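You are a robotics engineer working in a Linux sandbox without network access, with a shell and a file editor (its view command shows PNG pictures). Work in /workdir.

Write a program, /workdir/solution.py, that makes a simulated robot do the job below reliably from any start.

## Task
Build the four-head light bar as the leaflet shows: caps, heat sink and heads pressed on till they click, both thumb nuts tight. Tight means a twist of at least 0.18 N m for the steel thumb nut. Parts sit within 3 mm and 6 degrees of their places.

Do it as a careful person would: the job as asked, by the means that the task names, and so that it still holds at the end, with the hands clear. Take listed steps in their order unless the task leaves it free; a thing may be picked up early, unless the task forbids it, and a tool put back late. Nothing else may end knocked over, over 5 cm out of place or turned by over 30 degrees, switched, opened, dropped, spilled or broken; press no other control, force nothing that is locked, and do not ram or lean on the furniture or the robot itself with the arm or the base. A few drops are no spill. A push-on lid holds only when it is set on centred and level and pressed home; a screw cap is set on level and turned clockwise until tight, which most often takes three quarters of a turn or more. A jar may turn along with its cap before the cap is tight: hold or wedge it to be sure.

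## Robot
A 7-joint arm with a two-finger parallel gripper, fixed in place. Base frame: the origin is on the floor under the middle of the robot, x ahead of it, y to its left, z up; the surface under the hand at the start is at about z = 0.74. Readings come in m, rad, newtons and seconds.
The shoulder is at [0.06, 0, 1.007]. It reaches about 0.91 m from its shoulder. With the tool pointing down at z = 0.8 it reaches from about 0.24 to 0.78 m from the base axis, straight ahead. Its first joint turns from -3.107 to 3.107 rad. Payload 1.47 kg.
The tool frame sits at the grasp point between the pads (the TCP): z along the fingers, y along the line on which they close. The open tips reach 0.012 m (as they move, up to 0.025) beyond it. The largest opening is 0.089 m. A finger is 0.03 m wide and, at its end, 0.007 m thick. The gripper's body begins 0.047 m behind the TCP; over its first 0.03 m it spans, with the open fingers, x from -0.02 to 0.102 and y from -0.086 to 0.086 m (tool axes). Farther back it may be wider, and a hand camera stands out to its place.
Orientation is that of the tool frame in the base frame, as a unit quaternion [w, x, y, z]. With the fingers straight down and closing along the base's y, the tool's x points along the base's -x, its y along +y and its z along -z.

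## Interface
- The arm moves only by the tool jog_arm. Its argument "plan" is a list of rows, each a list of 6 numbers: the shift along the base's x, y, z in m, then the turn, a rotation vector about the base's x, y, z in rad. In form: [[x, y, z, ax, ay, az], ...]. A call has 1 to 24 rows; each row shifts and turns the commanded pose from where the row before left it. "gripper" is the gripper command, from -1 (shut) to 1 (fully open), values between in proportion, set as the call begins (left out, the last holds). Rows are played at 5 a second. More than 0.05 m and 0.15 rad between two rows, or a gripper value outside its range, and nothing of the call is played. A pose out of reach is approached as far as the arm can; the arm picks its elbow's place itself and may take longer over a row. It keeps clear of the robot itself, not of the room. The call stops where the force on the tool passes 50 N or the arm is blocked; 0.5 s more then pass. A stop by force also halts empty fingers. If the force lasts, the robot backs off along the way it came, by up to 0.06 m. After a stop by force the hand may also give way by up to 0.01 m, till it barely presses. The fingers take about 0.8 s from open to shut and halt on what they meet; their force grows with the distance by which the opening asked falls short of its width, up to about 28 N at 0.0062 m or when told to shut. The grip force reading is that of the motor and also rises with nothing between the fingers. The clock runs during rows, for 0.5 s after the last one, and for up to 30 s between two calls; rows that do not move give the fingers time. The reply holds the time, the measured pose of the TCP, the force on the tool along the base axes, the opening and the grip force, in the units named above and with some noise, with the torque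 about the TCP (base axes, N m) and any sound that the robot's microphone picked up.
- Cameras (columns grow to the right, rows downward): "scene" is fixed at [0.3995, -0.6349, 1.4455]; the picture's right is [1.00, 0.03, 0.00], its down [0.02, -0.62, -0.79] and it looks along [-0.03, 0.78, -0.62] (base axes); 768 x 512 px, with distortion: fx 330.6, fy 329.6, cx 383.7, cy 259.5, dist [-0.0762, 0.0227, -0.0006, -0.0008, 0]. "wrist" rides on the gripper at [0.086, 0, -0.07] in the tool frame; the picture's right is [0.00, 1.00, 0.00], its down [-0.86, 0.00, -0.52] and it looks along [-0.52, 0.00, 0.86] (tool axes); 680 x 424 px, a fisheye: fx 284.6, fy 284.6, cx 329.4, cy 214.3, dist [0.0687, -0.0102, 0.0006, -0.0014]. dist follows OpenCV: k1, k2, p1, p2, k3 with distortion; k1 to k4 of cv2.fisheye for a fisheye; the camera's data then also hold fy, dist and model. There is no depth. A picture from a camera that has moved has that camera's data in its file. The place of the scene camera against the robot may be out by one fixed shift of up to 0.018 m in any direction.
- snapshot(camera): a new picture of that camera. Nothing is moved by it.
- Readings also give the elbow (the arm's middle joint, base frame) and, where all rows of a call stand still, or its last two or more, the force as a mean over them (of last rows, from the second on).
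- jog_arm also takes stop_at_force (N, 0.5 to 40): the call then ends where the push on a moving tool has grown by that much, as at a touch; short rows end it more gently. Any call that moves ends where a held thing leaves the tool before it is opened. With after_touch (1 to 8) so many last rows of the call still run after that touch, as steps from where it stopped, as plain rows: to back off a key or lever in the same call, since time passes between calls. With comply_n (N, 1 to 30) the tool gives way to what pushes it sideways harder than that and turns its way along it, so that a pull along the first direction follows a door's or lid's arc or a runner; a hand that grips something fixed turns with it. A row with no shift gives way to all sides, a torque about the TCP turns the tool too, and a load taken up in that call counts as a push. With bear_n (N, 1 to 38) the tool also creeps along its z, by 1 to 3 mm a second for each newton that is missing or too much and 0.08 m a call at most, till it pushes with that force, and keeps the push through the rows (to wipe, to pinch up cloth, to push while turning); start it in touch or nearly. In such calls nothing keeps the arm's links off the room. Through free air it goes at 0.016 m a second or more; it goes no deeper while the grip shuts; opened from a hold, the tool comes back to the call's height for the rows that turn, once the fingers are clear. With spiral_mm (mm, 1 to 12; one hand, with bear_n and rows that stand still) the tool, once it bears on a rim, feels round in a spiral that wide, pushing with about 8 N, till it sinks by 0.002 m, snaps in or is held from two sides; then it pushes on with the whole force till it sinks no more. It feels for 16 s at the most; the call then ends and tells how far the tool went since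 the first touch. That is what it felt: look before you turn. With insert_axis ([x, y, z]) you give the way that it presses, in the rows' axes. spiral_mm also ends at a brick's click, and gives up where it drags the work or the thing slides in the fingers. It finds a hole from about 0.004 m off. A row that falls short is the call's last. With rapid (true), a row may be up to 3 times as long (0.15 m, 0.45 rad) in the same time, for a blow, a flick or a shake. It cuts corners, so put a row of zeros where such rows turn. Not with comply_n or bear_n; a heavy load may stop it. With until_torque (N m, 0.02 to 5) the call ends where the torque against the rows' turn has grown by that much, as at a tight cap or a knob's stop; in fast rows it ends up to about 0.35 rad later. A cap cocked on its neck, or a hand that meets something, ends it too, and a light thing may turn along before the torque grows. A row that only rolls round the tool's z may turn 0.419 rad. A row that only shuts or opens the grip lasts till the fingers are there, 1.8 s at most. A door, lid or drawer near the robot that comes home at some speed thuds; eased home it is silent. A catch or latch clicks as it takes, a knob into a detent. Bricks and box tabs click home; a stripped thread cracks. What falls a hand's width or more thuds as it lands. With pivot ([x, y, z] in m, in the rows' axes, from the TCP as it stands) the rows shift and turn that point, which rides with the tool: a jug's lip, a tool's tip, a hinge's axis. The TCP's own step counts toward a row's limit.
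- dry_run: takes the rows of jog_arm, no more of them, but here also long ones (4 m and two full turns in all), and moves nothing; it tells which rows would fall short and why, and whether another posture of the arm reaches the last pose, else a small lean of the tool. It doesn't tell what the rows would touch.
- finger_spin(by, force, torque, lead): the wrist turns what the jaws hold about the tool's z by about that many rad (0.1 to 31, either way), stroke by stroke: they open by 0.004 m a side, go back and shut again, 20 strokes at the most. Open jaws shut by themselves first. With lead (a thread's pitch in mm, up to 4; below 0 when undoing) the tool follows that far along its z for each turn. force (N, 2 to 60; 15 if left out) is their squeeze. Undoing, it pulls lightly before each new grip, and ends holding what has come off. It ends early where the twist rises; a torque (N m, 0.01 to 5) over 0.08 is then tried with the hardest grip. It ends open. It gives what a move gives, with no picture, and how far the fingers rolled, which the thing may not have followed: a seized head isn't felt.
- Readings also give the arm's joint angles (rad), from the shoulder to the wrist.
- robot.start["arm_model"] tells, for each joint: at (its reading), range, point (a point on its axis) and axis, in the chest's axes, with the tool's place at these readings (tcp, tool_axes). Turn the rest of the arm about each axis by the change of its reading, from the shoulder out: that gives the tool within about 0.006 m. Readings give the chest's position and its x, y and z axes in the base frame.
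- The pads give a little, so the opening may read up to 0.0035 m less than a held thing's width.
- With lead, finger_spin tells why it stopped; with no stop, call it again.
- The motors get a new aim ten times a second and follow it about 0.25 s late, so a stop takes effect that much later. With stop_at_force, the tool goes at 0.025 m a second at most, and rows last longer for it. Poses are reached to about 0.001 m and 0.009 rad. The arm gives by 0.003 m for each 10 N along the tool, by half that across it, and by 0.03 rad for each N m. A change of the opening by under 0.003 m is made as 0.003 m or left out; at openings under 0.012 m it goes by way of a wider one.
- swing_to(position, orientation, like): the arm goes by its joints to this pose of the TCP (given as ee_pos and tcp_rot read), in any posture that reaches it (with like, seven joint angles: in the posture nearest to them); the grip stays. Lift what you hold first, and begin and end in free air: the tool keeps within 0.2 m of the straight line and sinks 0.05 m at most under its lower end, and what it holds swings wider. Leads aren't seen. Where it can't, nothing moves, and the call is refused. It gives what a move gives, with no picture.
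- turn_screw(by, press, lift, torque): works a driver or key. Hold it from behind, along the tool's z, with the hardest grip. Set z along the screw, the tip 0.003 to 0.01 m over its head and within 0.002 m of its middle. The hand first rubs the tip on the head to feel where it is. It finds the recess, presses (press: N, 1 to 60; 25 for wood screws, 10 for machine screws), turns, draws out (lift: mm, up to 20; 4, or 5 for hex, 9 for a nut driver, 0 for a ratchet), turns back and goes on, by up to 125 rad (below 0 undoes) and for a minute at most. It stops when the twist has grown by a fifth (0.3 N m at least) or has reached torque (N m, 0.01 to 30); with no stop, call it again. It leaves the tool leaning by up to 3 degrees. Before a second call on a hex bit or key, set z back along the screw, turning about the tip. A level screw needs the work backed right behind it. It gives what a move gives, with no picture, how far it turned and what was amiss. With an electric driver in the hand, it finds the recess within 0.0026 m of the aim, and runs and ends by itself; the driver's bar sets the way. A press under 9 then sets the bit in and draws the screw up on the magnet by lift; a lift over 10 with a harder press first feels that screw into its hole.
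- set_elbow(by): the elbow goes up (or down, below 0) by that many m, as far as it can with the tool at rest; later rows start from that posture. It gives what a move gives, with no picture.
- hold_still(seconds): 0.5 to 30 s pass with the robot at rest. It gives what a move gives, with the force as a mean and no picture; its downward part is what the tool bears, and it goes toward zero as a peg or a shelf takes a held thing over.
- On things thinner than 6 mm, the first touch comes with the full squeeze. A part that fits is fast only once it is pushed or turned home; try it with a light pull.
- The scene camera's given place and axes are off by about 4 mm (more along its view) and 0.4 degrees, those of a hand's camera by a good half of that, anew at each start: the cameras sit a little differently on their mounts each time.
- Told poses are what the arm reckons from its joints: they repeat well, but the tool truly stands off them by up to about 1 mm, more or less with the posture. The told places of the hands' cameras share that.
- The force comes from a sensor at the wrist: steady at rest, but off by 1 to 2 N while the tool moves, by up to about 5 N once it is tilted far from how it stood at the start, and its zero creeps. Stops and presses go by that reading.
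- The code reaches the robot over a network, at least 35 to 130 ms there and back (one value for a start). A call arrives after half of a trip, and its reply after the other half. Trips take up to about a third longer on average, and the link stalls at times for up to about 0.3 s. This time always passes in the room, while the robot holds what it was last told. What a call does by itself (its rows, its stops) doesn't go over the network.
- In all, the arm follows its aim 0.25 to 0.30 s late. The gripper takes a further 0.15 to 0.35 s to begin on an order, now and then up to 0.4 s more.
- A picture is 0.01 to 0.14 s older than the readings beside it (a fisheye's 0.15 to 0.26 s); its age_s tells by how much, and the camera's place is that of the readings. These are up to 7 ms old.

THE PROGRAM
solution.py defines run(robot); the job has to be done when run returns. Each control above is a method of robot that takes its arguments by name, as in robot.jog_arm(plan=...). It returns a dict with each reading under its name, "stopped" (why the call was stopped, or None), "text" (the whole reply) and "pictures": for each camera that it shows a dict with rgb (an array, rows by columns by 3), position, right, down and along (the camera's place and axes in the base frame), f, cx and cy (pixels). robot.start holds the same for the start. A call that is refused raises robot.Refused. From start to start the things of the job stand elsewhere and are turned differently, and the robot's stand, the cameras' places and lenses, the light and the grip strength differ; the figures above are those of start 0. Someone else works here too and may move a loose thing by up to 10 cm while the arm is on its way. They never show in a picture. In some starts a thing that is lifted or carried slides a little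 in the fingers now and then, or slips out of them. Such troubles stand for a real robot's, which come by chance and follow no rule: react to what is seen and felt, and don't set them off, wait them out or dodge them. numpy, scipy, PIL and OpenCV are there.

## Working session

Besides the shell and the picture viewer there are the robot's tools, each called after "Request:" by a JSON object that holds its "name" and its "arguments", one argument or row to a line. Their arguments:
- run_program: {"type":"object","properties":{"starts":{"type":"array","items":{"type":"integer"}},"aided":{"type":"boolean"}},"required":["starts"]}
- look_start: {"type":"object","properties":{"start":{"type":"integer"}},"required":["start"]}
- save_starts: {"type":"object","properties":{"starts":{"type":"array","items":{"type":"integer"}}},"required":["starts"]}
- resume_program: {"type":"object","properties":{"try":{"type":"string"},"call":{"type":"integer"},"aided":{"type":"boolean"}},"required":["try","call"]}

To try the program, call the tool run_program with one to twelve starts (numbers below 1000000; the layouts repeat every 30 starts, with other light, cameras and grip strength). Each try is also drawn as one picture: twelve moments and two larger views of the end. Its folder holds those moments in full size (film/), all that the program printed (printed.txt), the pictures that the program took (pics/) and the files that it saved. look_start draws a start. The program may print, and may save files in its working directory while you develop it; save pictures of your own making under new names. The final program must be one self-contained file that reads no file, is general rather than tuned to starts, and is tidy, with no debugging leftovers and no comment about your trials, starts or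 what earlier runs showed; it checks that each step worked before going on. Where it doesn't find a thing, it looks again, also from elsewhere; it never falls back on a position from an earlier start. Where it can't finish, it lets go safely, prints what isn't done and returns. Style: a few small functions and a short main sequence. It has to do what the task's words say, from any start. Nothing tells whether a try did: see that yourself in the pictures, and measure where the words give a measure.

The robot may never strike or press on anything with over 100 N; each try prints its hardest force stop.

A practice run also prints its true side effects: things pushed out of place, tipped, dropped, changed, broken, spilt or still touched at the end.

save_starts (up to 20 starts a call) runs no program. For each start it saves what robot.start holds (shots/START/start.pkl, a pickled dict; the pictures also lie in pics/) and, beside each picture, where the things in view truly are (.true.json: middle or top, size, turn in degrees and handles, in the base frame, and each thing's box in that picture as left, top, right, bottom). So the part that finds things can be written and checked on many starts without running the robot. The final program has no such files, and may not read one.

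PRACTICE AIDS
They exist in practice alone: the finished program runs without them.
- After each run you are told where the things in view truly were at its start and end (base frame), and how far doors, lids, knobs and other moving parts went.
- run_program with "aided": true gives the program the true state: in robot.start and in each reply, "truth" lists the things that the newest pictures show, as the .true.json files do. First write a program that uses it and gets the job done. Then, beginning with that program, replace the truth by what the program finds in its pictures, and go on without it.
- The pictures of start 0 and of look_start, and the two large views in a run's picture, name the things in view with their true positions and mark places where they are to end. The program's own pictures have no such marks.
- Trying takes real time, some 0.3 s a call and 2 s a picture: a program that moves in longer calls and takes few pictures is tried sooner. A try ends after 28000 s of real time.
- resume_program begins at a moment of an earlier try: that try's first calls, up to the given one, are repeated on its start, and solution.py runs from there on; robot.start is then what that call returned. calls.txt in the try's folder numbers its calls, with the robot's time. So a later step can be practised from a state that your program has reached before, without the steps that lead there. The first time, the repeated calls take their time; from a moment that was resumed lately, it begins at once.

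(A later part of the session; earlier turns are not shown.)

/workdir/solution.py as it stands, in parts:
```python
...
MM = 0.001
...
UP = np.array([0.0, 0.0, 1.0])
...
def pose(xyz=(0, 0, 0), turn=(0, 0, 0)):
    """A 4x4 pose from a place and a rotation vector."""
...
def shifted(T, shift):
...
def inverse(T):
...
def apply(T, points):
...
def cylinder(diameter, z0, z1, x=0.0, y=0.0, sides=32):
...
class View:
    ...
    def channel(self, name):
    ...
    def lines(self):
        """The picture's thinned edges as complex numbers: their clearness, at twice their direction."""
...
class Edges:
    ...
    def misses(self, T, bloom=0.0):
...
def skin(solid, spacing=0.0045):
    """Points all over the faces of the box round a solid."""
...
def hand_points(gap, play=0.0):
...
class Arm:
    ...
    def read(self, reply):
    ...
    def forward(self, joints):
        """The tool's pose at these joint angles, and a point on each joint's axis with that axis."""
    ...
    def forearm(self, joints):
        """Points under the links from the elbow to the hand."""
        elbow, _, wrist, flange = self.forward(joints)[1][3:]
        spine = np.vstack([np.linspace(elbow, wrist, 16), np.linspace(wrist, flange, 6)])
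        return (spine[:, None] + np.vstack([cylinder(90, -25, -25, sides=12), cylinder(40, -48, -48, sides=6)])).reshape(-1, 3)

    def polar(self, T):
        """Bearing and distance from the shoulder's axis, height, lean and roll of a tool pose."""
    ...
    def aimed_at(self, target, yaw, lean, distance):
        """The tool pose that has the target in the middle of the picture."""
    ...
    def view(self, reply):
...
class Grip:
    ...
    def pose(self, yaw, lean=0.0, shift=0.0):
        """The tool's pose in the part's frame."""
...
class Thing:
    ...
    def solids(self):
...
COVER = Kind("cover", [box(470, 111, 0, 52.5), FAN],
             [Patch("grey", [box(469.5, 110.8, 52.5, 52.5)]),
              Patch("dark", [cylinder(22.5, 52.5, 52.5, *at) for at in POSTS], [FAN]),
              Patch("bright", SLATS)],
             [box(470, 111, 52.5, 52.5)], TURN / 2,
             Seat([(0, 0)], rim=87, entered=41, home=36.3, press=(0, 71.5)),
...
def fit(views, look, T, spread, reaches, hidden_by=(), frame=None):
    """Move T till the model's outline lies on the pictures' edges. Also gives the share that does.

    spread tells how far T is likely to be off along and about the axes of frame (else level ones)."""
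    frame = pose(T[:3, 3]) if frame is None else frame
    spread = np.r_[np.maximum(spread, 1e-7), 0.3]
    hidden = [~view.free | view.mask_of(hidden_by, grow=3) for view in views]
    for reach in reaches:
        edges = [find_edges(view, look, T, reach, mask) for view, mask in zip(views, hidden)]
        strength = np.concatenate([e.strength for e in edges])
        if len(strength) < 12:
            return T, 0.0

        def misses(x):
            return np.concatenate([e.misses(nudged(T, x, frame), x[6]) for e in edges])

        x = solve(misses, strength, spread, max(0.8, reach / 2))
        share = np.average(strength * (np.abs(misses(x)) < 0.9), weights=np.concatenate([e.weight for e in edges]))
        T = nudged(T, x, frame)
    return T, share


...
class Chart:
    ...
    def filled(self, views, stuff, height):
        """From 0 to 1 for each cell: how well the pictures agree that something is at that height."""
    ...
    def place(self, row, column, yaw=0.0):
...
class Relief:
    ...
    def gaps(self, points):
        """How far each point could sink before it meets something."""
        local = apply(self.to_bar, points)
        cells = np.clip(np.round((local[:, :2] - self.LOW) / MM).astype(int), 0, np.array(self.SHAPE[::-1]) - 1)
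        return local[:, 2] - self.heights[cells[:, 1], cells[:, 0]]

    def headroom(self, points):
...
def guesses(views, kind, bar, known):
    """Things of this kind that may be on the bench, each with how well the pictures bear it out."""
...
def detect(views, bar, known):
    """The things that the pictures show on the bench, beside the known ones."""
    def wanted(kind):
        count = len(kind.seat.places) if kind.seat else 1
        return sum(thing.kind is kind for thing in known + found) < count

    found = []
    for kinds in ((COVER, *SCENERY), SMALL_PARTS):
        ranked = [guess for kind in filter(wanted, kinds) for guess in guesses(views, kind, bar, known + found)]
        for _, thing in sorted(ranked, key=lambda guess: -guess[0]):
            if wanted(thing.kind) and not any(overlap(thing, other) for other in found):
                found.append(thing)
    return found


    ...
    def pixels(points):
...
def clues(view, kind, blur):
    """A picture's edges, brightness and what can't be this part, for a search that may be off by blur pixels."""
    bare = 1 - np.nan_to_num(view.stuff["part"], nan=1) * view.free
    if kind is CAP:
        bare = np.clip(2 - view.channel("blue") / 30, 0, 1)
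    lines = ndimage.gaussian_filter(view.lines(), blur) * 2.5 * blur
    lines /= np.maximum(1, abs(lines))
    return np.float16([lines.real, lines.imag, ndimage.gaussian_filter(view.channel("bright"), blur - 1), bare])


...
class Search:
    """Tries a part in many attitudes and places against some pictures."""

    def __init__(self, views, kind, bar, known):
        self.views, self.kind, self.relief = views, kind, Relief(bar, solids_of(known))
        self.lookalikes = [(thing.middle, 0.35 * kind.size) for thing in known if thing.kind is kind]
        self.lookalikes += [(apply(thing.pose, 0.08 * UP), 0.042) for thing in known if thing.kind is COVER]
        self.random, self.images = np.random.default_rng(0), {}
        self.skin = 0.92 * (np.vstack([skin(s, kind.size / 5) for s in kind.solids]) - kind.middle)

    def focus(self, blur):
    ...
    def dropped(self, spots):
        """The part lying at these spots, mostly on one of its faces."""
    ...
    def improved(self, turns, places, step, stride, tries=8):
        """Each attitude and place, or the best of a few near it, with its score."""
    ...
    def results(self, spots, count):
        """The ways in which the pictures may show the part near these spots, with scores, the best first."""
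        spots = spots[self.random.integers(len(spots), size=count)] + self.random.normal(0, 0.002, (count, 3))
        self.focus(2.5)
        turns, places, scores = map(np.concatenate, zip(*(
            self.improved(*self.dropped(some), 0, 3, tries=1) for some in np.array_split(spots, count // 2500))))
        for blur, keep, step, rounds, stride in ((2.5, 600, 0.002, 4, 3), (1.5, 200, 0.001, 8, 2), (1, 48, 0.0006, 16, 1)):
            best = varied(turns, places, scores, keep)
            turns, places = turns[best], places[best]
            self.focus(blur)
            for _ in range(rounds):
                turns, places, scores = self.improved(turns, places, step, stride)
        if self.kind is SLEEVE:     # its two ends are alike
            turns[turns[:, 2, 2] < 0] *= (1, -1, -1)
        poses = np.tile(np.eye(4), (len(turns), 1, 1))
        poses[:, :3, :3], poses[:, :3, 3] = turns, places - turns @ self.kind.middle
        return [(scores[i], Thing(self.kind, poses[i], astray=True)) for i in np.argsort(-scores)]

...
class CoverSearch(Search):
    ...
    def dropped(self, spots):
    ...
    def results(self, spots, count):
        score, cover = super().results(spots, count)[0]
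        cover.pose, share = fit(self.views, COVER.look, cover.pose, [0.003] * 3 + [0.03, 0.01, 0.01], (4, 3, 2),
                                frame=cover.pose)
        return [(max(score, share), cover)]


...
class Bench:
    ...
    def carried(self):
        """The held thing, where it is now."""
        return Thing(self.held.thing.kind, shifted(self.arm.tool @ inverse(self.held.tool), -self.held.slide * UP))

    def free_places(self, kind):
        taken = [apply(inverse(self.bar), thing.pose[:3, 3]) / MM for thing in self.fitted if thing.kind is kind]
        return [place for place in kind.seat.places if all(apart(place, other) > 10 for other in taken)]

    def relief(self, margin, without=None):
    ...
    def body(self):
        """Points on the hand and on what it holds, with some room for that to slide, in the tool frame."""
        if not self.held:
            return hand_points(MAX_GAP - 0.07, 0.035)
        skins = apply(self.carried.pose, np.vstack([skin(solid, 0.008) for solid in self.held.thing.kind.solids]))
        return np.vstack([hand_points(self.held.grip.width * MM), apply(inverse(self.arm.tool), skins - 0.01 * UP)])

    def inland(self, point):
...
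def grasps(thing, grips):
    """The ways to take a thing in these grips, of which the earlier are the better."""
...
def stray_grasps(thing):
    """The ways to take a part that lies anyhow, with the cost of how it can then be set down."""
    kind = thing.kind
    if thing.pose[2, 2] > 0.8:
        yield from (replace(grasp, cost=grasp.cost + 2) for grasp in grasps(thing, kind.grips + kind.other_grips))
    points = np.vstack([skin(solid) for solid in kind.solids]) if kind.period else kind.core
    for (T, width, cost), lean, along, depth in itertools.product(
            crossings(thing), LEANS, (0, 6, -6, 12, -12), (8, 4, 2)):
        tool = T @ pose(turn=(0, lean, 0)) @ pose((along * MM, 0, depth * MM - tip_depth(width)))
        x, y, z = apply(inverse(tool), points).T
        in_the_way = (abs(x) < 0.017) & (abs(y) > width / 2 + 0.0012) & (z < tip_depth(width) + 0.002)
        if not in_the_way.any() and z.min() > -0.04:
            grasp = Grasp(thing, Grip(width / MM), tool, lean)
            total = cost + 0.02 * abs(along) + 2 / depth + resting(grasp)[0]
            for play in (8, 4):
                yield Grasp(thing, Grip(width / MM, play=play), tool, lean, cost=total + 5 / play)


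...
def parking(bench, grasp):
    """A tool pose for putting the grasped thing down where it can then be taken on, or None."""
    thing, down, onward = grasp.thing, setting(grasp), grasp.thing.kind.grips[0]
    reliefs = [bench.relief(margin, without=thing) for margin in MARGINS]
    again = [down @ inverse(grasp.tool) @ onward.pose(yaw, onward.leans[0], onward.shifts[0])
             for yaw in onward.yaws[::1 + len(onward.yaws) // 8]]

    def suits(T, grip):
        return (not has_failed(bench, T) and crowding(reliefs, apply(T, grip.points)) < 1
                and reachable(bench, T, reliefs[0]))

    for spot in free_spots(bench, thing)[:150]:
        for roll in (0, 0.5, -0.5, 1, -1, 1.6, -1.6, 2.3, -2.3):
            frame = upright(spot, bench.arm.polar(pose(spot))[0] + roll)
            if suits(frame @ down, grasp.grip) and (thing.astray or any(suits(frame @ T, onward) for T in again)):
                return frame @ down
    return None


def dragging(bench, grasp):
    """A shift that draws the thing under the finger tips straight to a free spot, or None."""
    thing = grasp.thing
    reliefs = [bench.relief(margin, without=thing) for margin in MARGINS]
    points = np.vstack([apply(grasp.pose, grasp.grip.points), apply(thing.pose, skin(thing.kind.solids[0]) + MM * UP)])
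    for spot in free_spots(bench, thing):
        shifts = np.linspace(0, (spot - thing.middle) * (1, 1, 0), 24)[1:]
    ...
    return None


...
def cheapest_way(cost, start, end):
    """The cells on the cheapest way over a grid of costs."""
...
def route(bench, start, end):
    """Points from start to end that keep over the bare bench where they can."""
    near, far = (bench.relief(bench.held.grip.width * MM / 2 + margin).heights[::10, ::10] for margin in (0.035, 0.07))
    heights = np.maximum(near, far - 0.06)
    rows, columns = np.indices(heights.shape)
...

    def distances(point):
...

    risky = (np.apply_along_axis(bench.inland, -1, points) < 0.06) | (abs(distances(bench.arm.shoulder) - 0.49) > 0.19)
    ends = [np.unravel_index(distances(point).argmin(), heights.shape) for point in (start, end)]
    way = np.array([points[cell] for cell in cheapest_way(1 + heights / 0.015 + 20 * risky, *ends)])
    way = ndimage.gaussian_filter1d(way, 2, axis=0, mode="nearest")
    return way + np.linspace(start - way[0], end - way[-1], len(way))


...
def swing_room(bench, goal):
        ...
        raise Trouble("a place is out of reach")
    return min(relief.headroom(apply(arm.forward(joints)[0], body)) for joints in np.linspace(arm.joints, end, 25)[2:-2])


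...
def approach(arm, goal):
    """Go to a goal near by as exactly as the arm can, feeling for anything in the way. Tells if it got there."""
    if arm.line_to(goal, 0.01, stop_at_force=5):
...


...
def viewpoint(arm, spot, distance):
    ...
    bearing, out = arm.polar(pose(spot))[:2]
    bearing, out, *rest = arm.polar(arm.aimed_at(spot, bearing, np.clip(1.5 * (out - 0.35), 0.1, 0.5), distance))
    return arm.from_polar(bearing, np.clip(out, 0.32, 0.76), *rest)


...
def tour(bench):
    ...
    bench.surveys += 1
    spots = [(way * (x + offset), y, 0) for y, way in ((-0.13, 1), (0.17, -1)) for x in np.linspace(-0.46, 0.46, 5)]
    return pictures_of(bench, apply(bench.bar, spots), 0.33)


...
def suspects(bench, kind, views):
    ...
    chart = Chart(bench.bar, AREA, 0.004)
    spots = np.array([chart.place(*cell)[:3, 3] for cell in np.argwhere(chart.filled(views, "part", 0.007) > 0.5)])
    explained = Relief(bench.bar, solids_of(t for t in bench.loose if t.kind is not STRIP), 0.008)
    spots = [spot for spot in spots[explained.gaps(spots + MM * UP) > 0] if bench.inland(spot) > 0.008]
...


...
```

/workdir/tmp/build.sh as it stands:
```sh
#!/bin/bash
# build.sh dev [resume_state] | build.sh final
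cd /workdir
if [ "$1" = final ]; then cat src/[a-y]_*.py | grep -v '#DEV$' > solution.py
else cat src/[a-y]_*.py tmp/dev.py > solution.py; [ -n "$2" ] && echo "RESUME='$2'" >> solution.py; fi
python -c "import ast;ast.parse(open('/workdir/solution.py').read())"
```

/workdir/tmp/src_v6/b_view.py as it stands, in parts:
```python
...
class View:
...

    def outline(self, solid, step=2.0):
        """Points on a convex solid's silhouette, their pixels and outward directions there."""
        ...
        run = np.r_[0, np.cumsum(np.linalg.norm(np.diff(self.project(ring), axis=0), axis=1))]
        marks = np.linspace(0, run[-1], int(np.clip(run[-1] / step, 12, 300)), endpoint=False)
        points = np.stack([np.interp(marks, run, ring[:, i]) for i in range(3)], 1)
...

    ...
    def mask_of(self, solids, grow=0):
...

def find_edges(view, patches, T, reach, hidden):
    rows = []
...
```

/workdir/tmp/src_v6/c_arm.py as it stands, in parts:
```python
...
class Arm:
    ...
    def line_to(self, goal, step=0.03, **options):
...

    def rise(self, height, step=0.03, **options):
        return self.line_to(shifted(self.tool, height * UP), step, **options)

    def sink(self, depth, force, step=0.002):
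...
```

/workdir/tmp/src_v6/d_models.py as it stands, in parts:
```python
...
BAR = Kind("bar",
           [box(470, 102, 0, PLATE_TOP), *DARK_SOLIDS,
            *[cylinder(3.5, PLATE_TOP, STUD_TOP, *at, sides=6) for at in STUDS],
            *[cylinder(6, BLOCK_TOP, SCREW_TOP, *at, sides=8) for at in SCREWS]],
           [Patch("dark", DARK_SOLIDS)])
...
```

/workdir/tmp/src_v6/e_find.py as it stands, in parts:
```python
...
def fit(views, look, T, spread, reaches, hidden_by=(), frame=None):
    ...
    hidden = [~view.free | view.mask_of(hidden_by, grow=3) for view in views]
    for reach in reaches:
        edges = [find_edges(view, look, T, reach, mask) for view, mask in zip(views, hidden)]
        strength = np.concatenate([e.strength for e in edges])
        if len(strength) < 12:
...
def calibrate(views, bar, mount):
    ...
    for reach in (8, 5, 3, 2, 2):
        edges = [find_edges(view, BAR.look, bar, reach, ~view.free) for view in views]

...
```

```bash
cd /workdir; cat > tmp/tidy1.py <<'E'
import glob
def rep(f, old, new):
    p=glob.glob(f'/workdir/src/{f}*')[0]; s=open(p).read()
    assert s.count(old)==1, (f, old, s.count(old))
    open(p,'w').write(s.replace(old,new))
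rep('c', """        return (spine[:, None] + np.vstack([cylinder(90, -25, -25, sides=12), cylinder(40, -48, -48, sides=6)])).reshape(-1, 3)
""", """        belly = np.vstack([cylinder(90, -25, -25, sides=12), cylinder(40, -48, -48, sides=6)])
        return (spine[:, None] + belly).reshape(-1, 3)
""")
rep('e', """        share = np.average(strength * (np.abs(misses(x)) < 0.9), weights=np.concatenate([e.weight for e in edges]))
""", """        weights = np.concatenate([e.weight for e in edges])
        share = np.average(strength * (np.abs(misses(x)) < 0.9), weights=weights)
""")
rep('e', """        cells = np.clip(np.round((local[:, :2] - self.LOW) / MM).astype(int), 0, np.array(self.SHAPE[::-1]) - 1)
        return local[:, 2] - self.heights[cells[:, 1], cells[:, 0]]
""", """        cells = np.round((local[:, :2] - self.LOW) / MM).astype(int)
        columns, rows = np.clip(cells, 0, np.array(self.SHAPE[::-1]) - 1).T
        return local[:, 2] - self.heights[rows, columns]
""")
rep('e', """        ranked = [guess for kind in filter(wanted, kinds) for guess in guesses(views, kind, bar, known + found)]
""", """        ranked = [guess for kind in filter(wanted, kinds)
                  for guess in guesses(views, kind, bar, known + found)]
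""")
rep('f', '''"""A picture's edges, brightness and what can't be this part, for a search that may be off by blur pixels."""''',
 '''"""A picture's edges, its brightness and what can't be this part, blurred by so many pixels."""''')
rep('f', """    return np.float16([lines.real, lines.imag, ndimage.gaussian_filter(view.channel("bright"), blur - 1), bare])
""", """    bright = ndimage.gaussian_filter(view.channel("bright"), blur - 1)
    return np.float16([lines.real, lines.imag, bright, bare])
""")
rep('f', """        turns, places, scores = map(np.concatenate, zip(*(
            self.improved(*self.dropped(some), 0, 3, tries=1) for some in np.array_split(spots, count // 2500))))
        for blur, keep, step, rounds, stride in ((2.5, 600, 0.002, 4, 3), (1.5, 200, 0.001, 8, 2), (1, 48, 0.0006, 16, 1)):
""", """        turns, places, scores = map(np.concatenate, zip(*(self.improved(*self.dropped(some), 0, 3, tries=1)
                                                          for some in np.array_split(spots, count // 2500))))
        for blur, keep, step, rounds, stride in self.STAGES:
""")
rep('f', '''    """Tries a part in many attitudes and places against some pictures."""
''', '''    """Tries a part in many attitudes and places against some pictures, from coarse to fine."""
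    STAGES = ((2.5, 600, 0.002, 4, 3), (1.5, 200, 0.001, 8, 2), (1, 48, 0.0006, 16, 1))
''')
rep('f', """        cover.pose, share = fit(self.views, COVER.look, cover.pose, [0.003] * 3 + [0.03, 0.01, 0.01], (4, 3, 2),
                                frame=cover.pose)
""", """        spread = [0.003, 0.003, 0.003, 0.03, 0.01, 0.01]
        cover.pose, share = fit(self.views, COVER.look, cover.pose, spread, (4, 3, 2), frame=cover.pose)
""")
rep('g', """        return Thing(self.held.thing.kind, shifted(self.arm.tool @ inverse(self.held.tool), -self.held.slide * UP))
""", """        grasp = self.held
        return Thing(grasp.thing.kind, shifted(self.arm.tool @ inverse(grasp.tool), -grasp.slide * UP))
""")
rep('g', """        taken = [apply(inverse(self.bar), thing.pose[:3, 3]) / MM for thing in self.fitted if thing.kind is kind]
""", """        taken = [apply(inverse(self.bar), t.pose[:3, 3]) / MM for t in self.fitted if t.kind is kind]
""")
rep('g', """        skins = apply(self.carried.pose, np.vstack([skin(solid, 0.008) for solid in self.held.thing.kind.solids]))
        return np.vstack([hand_points(self.held.grip.width * MM), apply(inverse(self.arm.tool), skins - 0.01 * UP)])
""", """        thing = self.carried
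        skins = apply(thing.pose, np.vstack([skin(solid, 0.008) for solid in thing.kind.solids])) - 0.01 * UP
        return np.vstack([hand_points(self.held.grip.width * MM), apply(inverse(self.arm.tool), skins)])
""")
rep('g', """        yield from (replace(grasp, cost=grasp.cost + 2) for grasp in grasps(thing, kind.grips + kind.other_grips))
""", """        for grasp in grasps(thing, kind.grips + kind.other_grips):
            yield replace(grasp, cost=grasp.cost + 2)
""")
rep('g', """            if suits(frame @ down, grasp.grip) and (thing.astray or any(suits(frame @ T, onward) for T in again)):
                return frame @ down
""", """            goal = frame @ down
            if suits(goal, grasp.grip) and (thing.astray or any(suits(frame @ T, onward) for T in again)):
                return goal
""")
rep('g', """    points = np.vstack([apply(grasp.pose, grasp.grip.points), apply(thing.pose, skin(thing.kind.solids[0]) + MM * UP)])
""", """    foot = skin(thing.kind.solids[0]) + MM * UP
    points = np.vstack([apply(grasp.pose, grasp.grip.points), apply(thing.pose, foot)])
""")
rep('g', """    near, far = (bench.relief(bench.held.grip.width * MM / 2 + margin).heights[::10, ::10] for margin in (0.035, 0.07))
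""", """    half = bench.held.grip.width * MM / 2
    near, far = (bench.relief(half + margin).heights[::10, ::10] for margin in (0.035, 0.07))
""")
rep('g', """    risky = (np.apply_along_axis(bench.inland, -1, points) < 0.06) | (abs(distances(bench.arm.shoulder) - 0.49) > 0.19)
    ends = [np.unravel_index(distances(point).argmin(), heights.shape) for point in (start, end)]
    way = np.array([points[cell] for cell in cheapest_way(1 + heights / 0.015 + 20 * risky, *ends)])
""", """    near_edge = np.apply_along_axis(bench.inland, -1, points) < 0.06
    hard_to_reach = abs(distances(bench.arm.shoulder) - 0.49) > 0.19
    cost = 1 + heights / 0.015 + 20 * (near_edge | hard_to_reach)
    ends = [np.unravel_index(distances(point).argmin(), heights.shape) for point in (start, end)]
    way = np.array([points[cell] for cell in cheapest_way(cost, *ends)])
""")
rep('h', """    return min(relief.headroom(apply(arm.forward(joints)[0], body)) for joints in np.linspace(arm.joints, end, 25)[2:-2])
""", """    postures = np.linspace(arm.joints, end, 25)[2:-2]
    return min(relief.headroom(apply(arm.forward(joints)[0], body)) for joints in postures)
""")
rep('h', '''"""Go to a goal near by as exactly as the arm can, feeling for anything in the way. Tells if it got there."""''',
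 '''"""Go exactly to a goal near by, feeling for anything in the way. Tells if the hand got there."""''')
rep('h', """    bearing, out, *rest = arm.polar(arm.aimed_at(spot, bearing, np.clip(1.5 * (out - 0.35), 0.1, 0.5), distance))
""", """    lean = np.clip(1.5 * (out - 0.35), 0.1, 0.5)
    bearing, out, *rest = arm.polar(arm.aimed_at(spot, bearing, lean, distance))
""")
rep('h', """    spots = [(way * (x + offset), y, 0) for y, way in ((-0.13, 1), (0.17, -1)) for x in np.linspace(-0.46, 0.46, 5)]
""", """    row = np.linspace(-0.46, 0.46, 5) + offset
    spots = [(x, -0.13, 0) for x in row] + [(-x, 0.17, 0) for x in row]
""")
rep('h', """    spots = np.array([chart.place(*cell)[:3, 3] for cell in np.argwhere(chart.filled(views, "part", 0.007) > 0.5)])
""", """    cells = np.argwhere(chart.filled(views, "part", 0.007) > 0.5)
    spots = np.array([chart.place(*cell)[:3, 3] for cell in cells])
""")
E
python tmp/tidy1.py; bash tmp/build.sh final; awk 'length>110 {print FILENAME":"FNR": "length": "$0}' solution.py
cat > tmp/unused.py <<'E'
import ast,re,collections
src=open('/workdir/solution.py').read(); tree=ast.parse(src)
defs=set()
for n in ast.walk(tree):
    if isinstance(n,(ast.FunctionDef,ast.ClassDef)): defs.add(n.name)
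    elif isinstance(n,ast.Import): defs|={a.asname or a.name for a in n.names}
    elif isinstance(n,ast.ImportFrom): defs|={a.asname or a.name for a in n.names}
    elif isinstance(n,ast.Name) and isinstance(n.ctx,ast.Store): defs.add(n.id)
    elif isinstance(n,ast.Attribute) and isinstance(n.ctx,ast.Store): defs.add(n.attr)
    elif isinstance(n,ast.arg): defs.add(n.arg)
loads=collections.Counter([n.id for n in ast.walk(tree) if isinstance(n,ast.Name) and isinstance(n.ctx,ast.Load)]+[n.attr for n in ast.walk(tree) if isinstance(n,ast.Attribute) and isinstance(n.ctx,ast.Load)])
print('never loaded:',sorted(d for d in defs if not loads[d]))
# per function unused locals/args
for f in ast.walk(tree):
    if isinstance(f,ast.FunctionDef):
        st={n.id for n in ast.walk(f) if isinstance(n,ast.Name) and isinstance(n.ctx,ast.Store)}|{a.arg for a in f.args.args}
        ld={n.id for n in ast.walk(f) if isinstance(n,ast.Name) and isinstance(n.ctx,ast.Load)}
        u=st-ld-{'_','self'}
        if u: print(f.name,u)
import builtins
print('undefined:',sorted(k for k in {n.id for n in ast.walk(tree) if isinstance(n,ast.Name)} if k not in defs and not hasattr(builtins,k)))
E
python tmp/unused.py; grep -n "hidden_by" solution.py
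```

```text
never loaded: ['_', '__init__', '__post_init__']
undefined: ['trouble']
213:    hidden_by: list = field(default_factory=list)
251:        closed = hidden | view.mask_of([apply(T, s) for s in patch.hidden_by], grow=2)
693:def fit(views, look, T, spread, reaches, hidden_by=(), frame=None):
699:    hidden = [~view.free | view.mask_of(hidden_by, grow=3) for view in views]
```

```bash
cd /workdir; python - <<'E'
import ast
src=open('/workdir/solution.py').read(); tree=ast.parse(src)
calls={}
for n in ast.walk(tree):
    if isinstance(n,ast.Call):
        name=n.func.attr if isinstance(n.func,ast.Attribute) else getattr(n.func,'id',None)
        calls.setdefault(name,[]).append(n)
for f in ast.walk(tree):
    if isinstance(f,ast.FunctionDef):
        args=[a.arg for a in f.args.args]; off=1 if args[:1]==['self'] else 0
        for i,a in list(enumerate(args))[len(args)-len(f.args.defaults):]:
            cs=calls.get(f.name,[])
            used=any(len(c.args)>i-off or any(isinstance(x,ast.Starred) for x in c.args) or any(k.arg==a for k in c.keywords) for c in cs)
            if not used: print(f.name,a)
        if f.args.kwarg:
            cs=calls.get(f.name,[])
            if not any(k.arg not in args for c in cs for k in c.keywords): print(f.name,'**')
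E
grep -n "skews\|SKEWS" solution.py
```

```text
fit hidden_by
__init__ mount
__init__ in_front
outline step
rise **
__init__ margin
484:    skews: tuple = (0,)         # turns by which closing fingers bring the part square to them
570:SKEWS = (0.3, -0.3, 0.55, -0.55)
613:              Grip(44, 14, turns(2), LEANS, skews=SKEWS, play=20)],
645:            [Grip(24, 2, turns(4), LEANS), Grip(24, 8, turns(4), LEANS, skews=SKEWS, play=9)],
673:            [Grip(50, 18, turns(4), LEANS), Grip(50, 18, turns(4), LEANS, skews=SKEWS, play=18)],
1237:        for yaw, lean, shift, skew in itertools.product(grip.yaws, grip.leans, grip.shifts, grip.skews):
```

```bash
cd /workdir; cat > tmp/tidy2.py <<'E'
exec(open('/workdir/tmp/tidy1.py').read().split("rep('c'")[0])
rep('e', "def fit(views, look, T, spread, reaches, hidden_by=(), frame=None):", "def fit(views, look, T, spread, reaches, frame=None):")
rep('e', """    hidden = [~view.free | view.mask_of(hidden_by, grow=3) for view in views]
    for reach in reaches:
        edges = [find_edges(view, look, T, reach, mask) for view, mask in zip(views, hidden)]
""", """    for reach in reaches:
        edges = [find_edges(view, look, T, reach) for view in views]
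""")
rep('e', "find_edges(view, BAR.look, bar, reach, ~view.free)", "find_edges(view, BAR.look, bar, reach)")
rep('b', "def find_edges(view, patches, T, reach, hidden):", "def find_edges(view, patches, T, reach):")
rep('b', "closed = hidden | view.mask_of(", "closed = ~view.free | view.mask_of(")
rep('b', "def outline(self, solid, step=2.0):", "def outline(self, solid):")
rep('b', "run[-1] / step, 12, 300", "run[-1] / 2, 12, 300")
rep('c', """    def rise(self, height, step=0.03, **options):
        return self.line_to(shifted(self.tool, height * UP), step, **options)
""", """    def rise(self, height, step=0.03):
        return self.line_to(shifted(self.tool, height * UP), step)
""")
E
python tmp/tidy2.py; grep -n "find_edges\|hidden_by" src/* tmp/dev.py; bash tmp/build.sh final; python tmp/unused.py; cat tmp/lib.py; diff <(cat tmp/src_v6/*.py) <(cat src/*.py) | grep -c '^>'
```

```text
src/b_view.py:118:    hidden_by: list = field(default_factory=list)
src/b_view.py:151:def find_edges(view, patches, T, reach):
src/b_view.py:156:        closed = ~view.free | view.mask_of([apply(T, s) for s in patch.hidden_by], grow=2)
src/e_find.py:18:        edges = [find_edges(view, look, T, reach) for view in views]
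src/e_find.py:37:        edges = [find_edges(view, BAR.look, bar, reach) for view in views]
never loaded: ['_', '__init__', '__post_init__']
undefined: ['trouble']
import glob, pickle, json, sys, os
for _f in sorted(glob.glob('/workdir/src/[a-y]_*.py')): exec(compile(open(_f).read(),_f,'exec'))
def ld(f,cam='wrist'): return pickle.load(open(f,'rb'))['pictures'][cam]
NOM=np.eye(4); _a=np.array([-0.5172,0,0.8558]); NOM[:3]=np.c_[[0,1,0],np.cross(_a,[0,1,0]),_a,[0.086,0,-0.07]]
def draw(view,edges,T,zoom=3,crop=None,gamma=0.7):
    im=(255*(view.rgb[:,:,::-1]/255.)**gamma).astype(np.uint8)
    im=cv2.resize(im,None,fx=zoom,fy=zoom,interpolation=cv2.INTER_CUBIC)
    px=view.project(apply(T,edges.points)); m=edges.misses(T)
    for p,s,e in zip(px,edges.strength,m):
        cv2.circle(im,tuple(np.round(((p+0.5)*zoom-0.5)*8).astype(int)),8,(0,255,0) if s>0.3 and abs(e)<1 else (0,0,255),-1,shift=3)
    if crop is not None:
        c=((px.mean(0) if len(px) else np.array([340,212]))*zoom).astype(int); im=cv2.getRectSubPix(im,(crop,crop),(float(c[0]),float(c[1])))
    return im
def grid(ims,n):
    ims=list(ims)
    while len(ims)%n: ims.append(np.zeros_like(ims[0]))
    return np.vstack([np.hstack(ims[i:i+n]) for i in range(0,len(ims),n)])
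def load_views(path,mount=np.eye(4)):
    rec=pickle.load(open(path,'rb'))
    return rec,[View(r['pic'],mount,[apply(r['tool'],s) for s in fingers(FINGER_AS_SEEN,r["gap"])+PALM_AS_SEEN]) for r in rec]
def ortho(view,T,z,half=(55,55),ppm=5,gamma=0.7,step=10):
    """T-frame plane at height z(mm); x right, y up"""
    xs=np.arange(-half[0],half[0],1/ppm); ys=np.arange(half[1],-half[1],-1/ppm)
    X,Y=np.meshgrid(xs,ys); P=apply(T,np.stack([X,Y,0*X+z],-1)*MM)
    m=view.project(P).astype(np.float32)
    im=cv2.remap(view.rgb[:,:,::-1].copy(),m,None,cv2.INTER_CUBIC)
    im=(255*(im/255.)**gamma).astype(np.uint8)
    if step:
      for x in range(-500,501,step):
        for y in range(-500,501,step):
            if abs(x)<half[0] and abs(y)<half[1]:
                cv2.drawMarker(im,(int(round((x+half[0])*ppm)),int(round((half[1]-y)*ppm))),(255,0,255) if x and y else (0,255,255),0,5,1)
    return im
def zoom(view,P,half=60,k=5,gamma=0.7,solids=(),color=(0,255,255)):
    c=np.round(view.project(np.array(P))).astype(int)
    im=cv2.getRectSubPix(view.rgb[:,:,::-1].copy(),(2*half+1,2*half+1),(float(c[0]),float(c[1])))
    im=cv2.resize((255*(im/255.)**gamma).astype(np.uint8),None,fx=k,fy=k,interpolation=cv2.INTER_CUBIC)
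    for s in solids:
        px=view.outline(s)[1]; q=(px-c+half+0.5)*k-0.5
        cv2.polylines(im,[np.round(q*8).astype(np.int32)],True,color,1,cv2.LINE_AA,shift=3)
    return im
def load_rec(path):
    rec=pickle.load(open(path,'rb'))
    return rec,[View(r['pic'],r['mount'],[apply(r['tool'],s) for s in fingers(FINGER_AS_SEEN,r["gap"])+PALM_AS_SEEN]) for r in rec]
from PIL import Image
def kname(k): return k.name
KINDS={kname(k):k for k in (*PARTS,BAR,STRIP,LEAFLET)}
def note(*a): pass
_shots={}
def shots(run):
    if run not in _shots: _shots[run]=pickle.load(open(f'/workdir/runs/{run}/shots.pkl','rb'))
    return _shots[run]
def shot(run,call,off=0):
    s=min(shots(run),key=lambda s:abs(s['call']-call))
    fs=sorted(glob.glob(f"/workdir/runs/{run}/pics/*_wrist.png"),key=lambda f:int(os.path.basename(f).split('_')[0])); f=fs[len(fs)-len(shots(run))+[x['call'] for x in shots(run)].index(s['call'])]
    pic=dict(s['pic'],rgb=np.array(Image.open(f).convert('RGB')))
    v=View(pic,s['mount'],[apply(s['tool'],x) for x in fingers(FINGER_AS_SEEN,s['gap'])+PALM_AS_SEEN]); v.s=s; v.tool=s['tool']
    st=s['state']
    if st:
        v.fitted=[Thing(KINDS[n],T) for n,T in st['fitted']]; v.loose=[Thing(KINDS[n],T,a) for (n,T),a in zip(st['loose'],st.get('astray',[False]*99)) if n in KINDS]; v.bar=v.fitted[0].pose
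        v.held=st['held'] and Thing(KINDS[st['held'][0]],s['tool']@inverse(st['held'][1]))
    return v
def label(im,t): cv2.putText(im,t,(4,16),0,0.5,(0,255,255),1,cv2.LINE_AA); return im
def held_shots(run): return [s['call'] for s in shots(run) if s['state'] and s['state']['held']]
58
```

```bash
cd /workdir; bash tmp/build.sh dev; tail -3 solution.py
```

```text
    except Exception:
        note(traceback.format_exc()); raise
    note('END')
```

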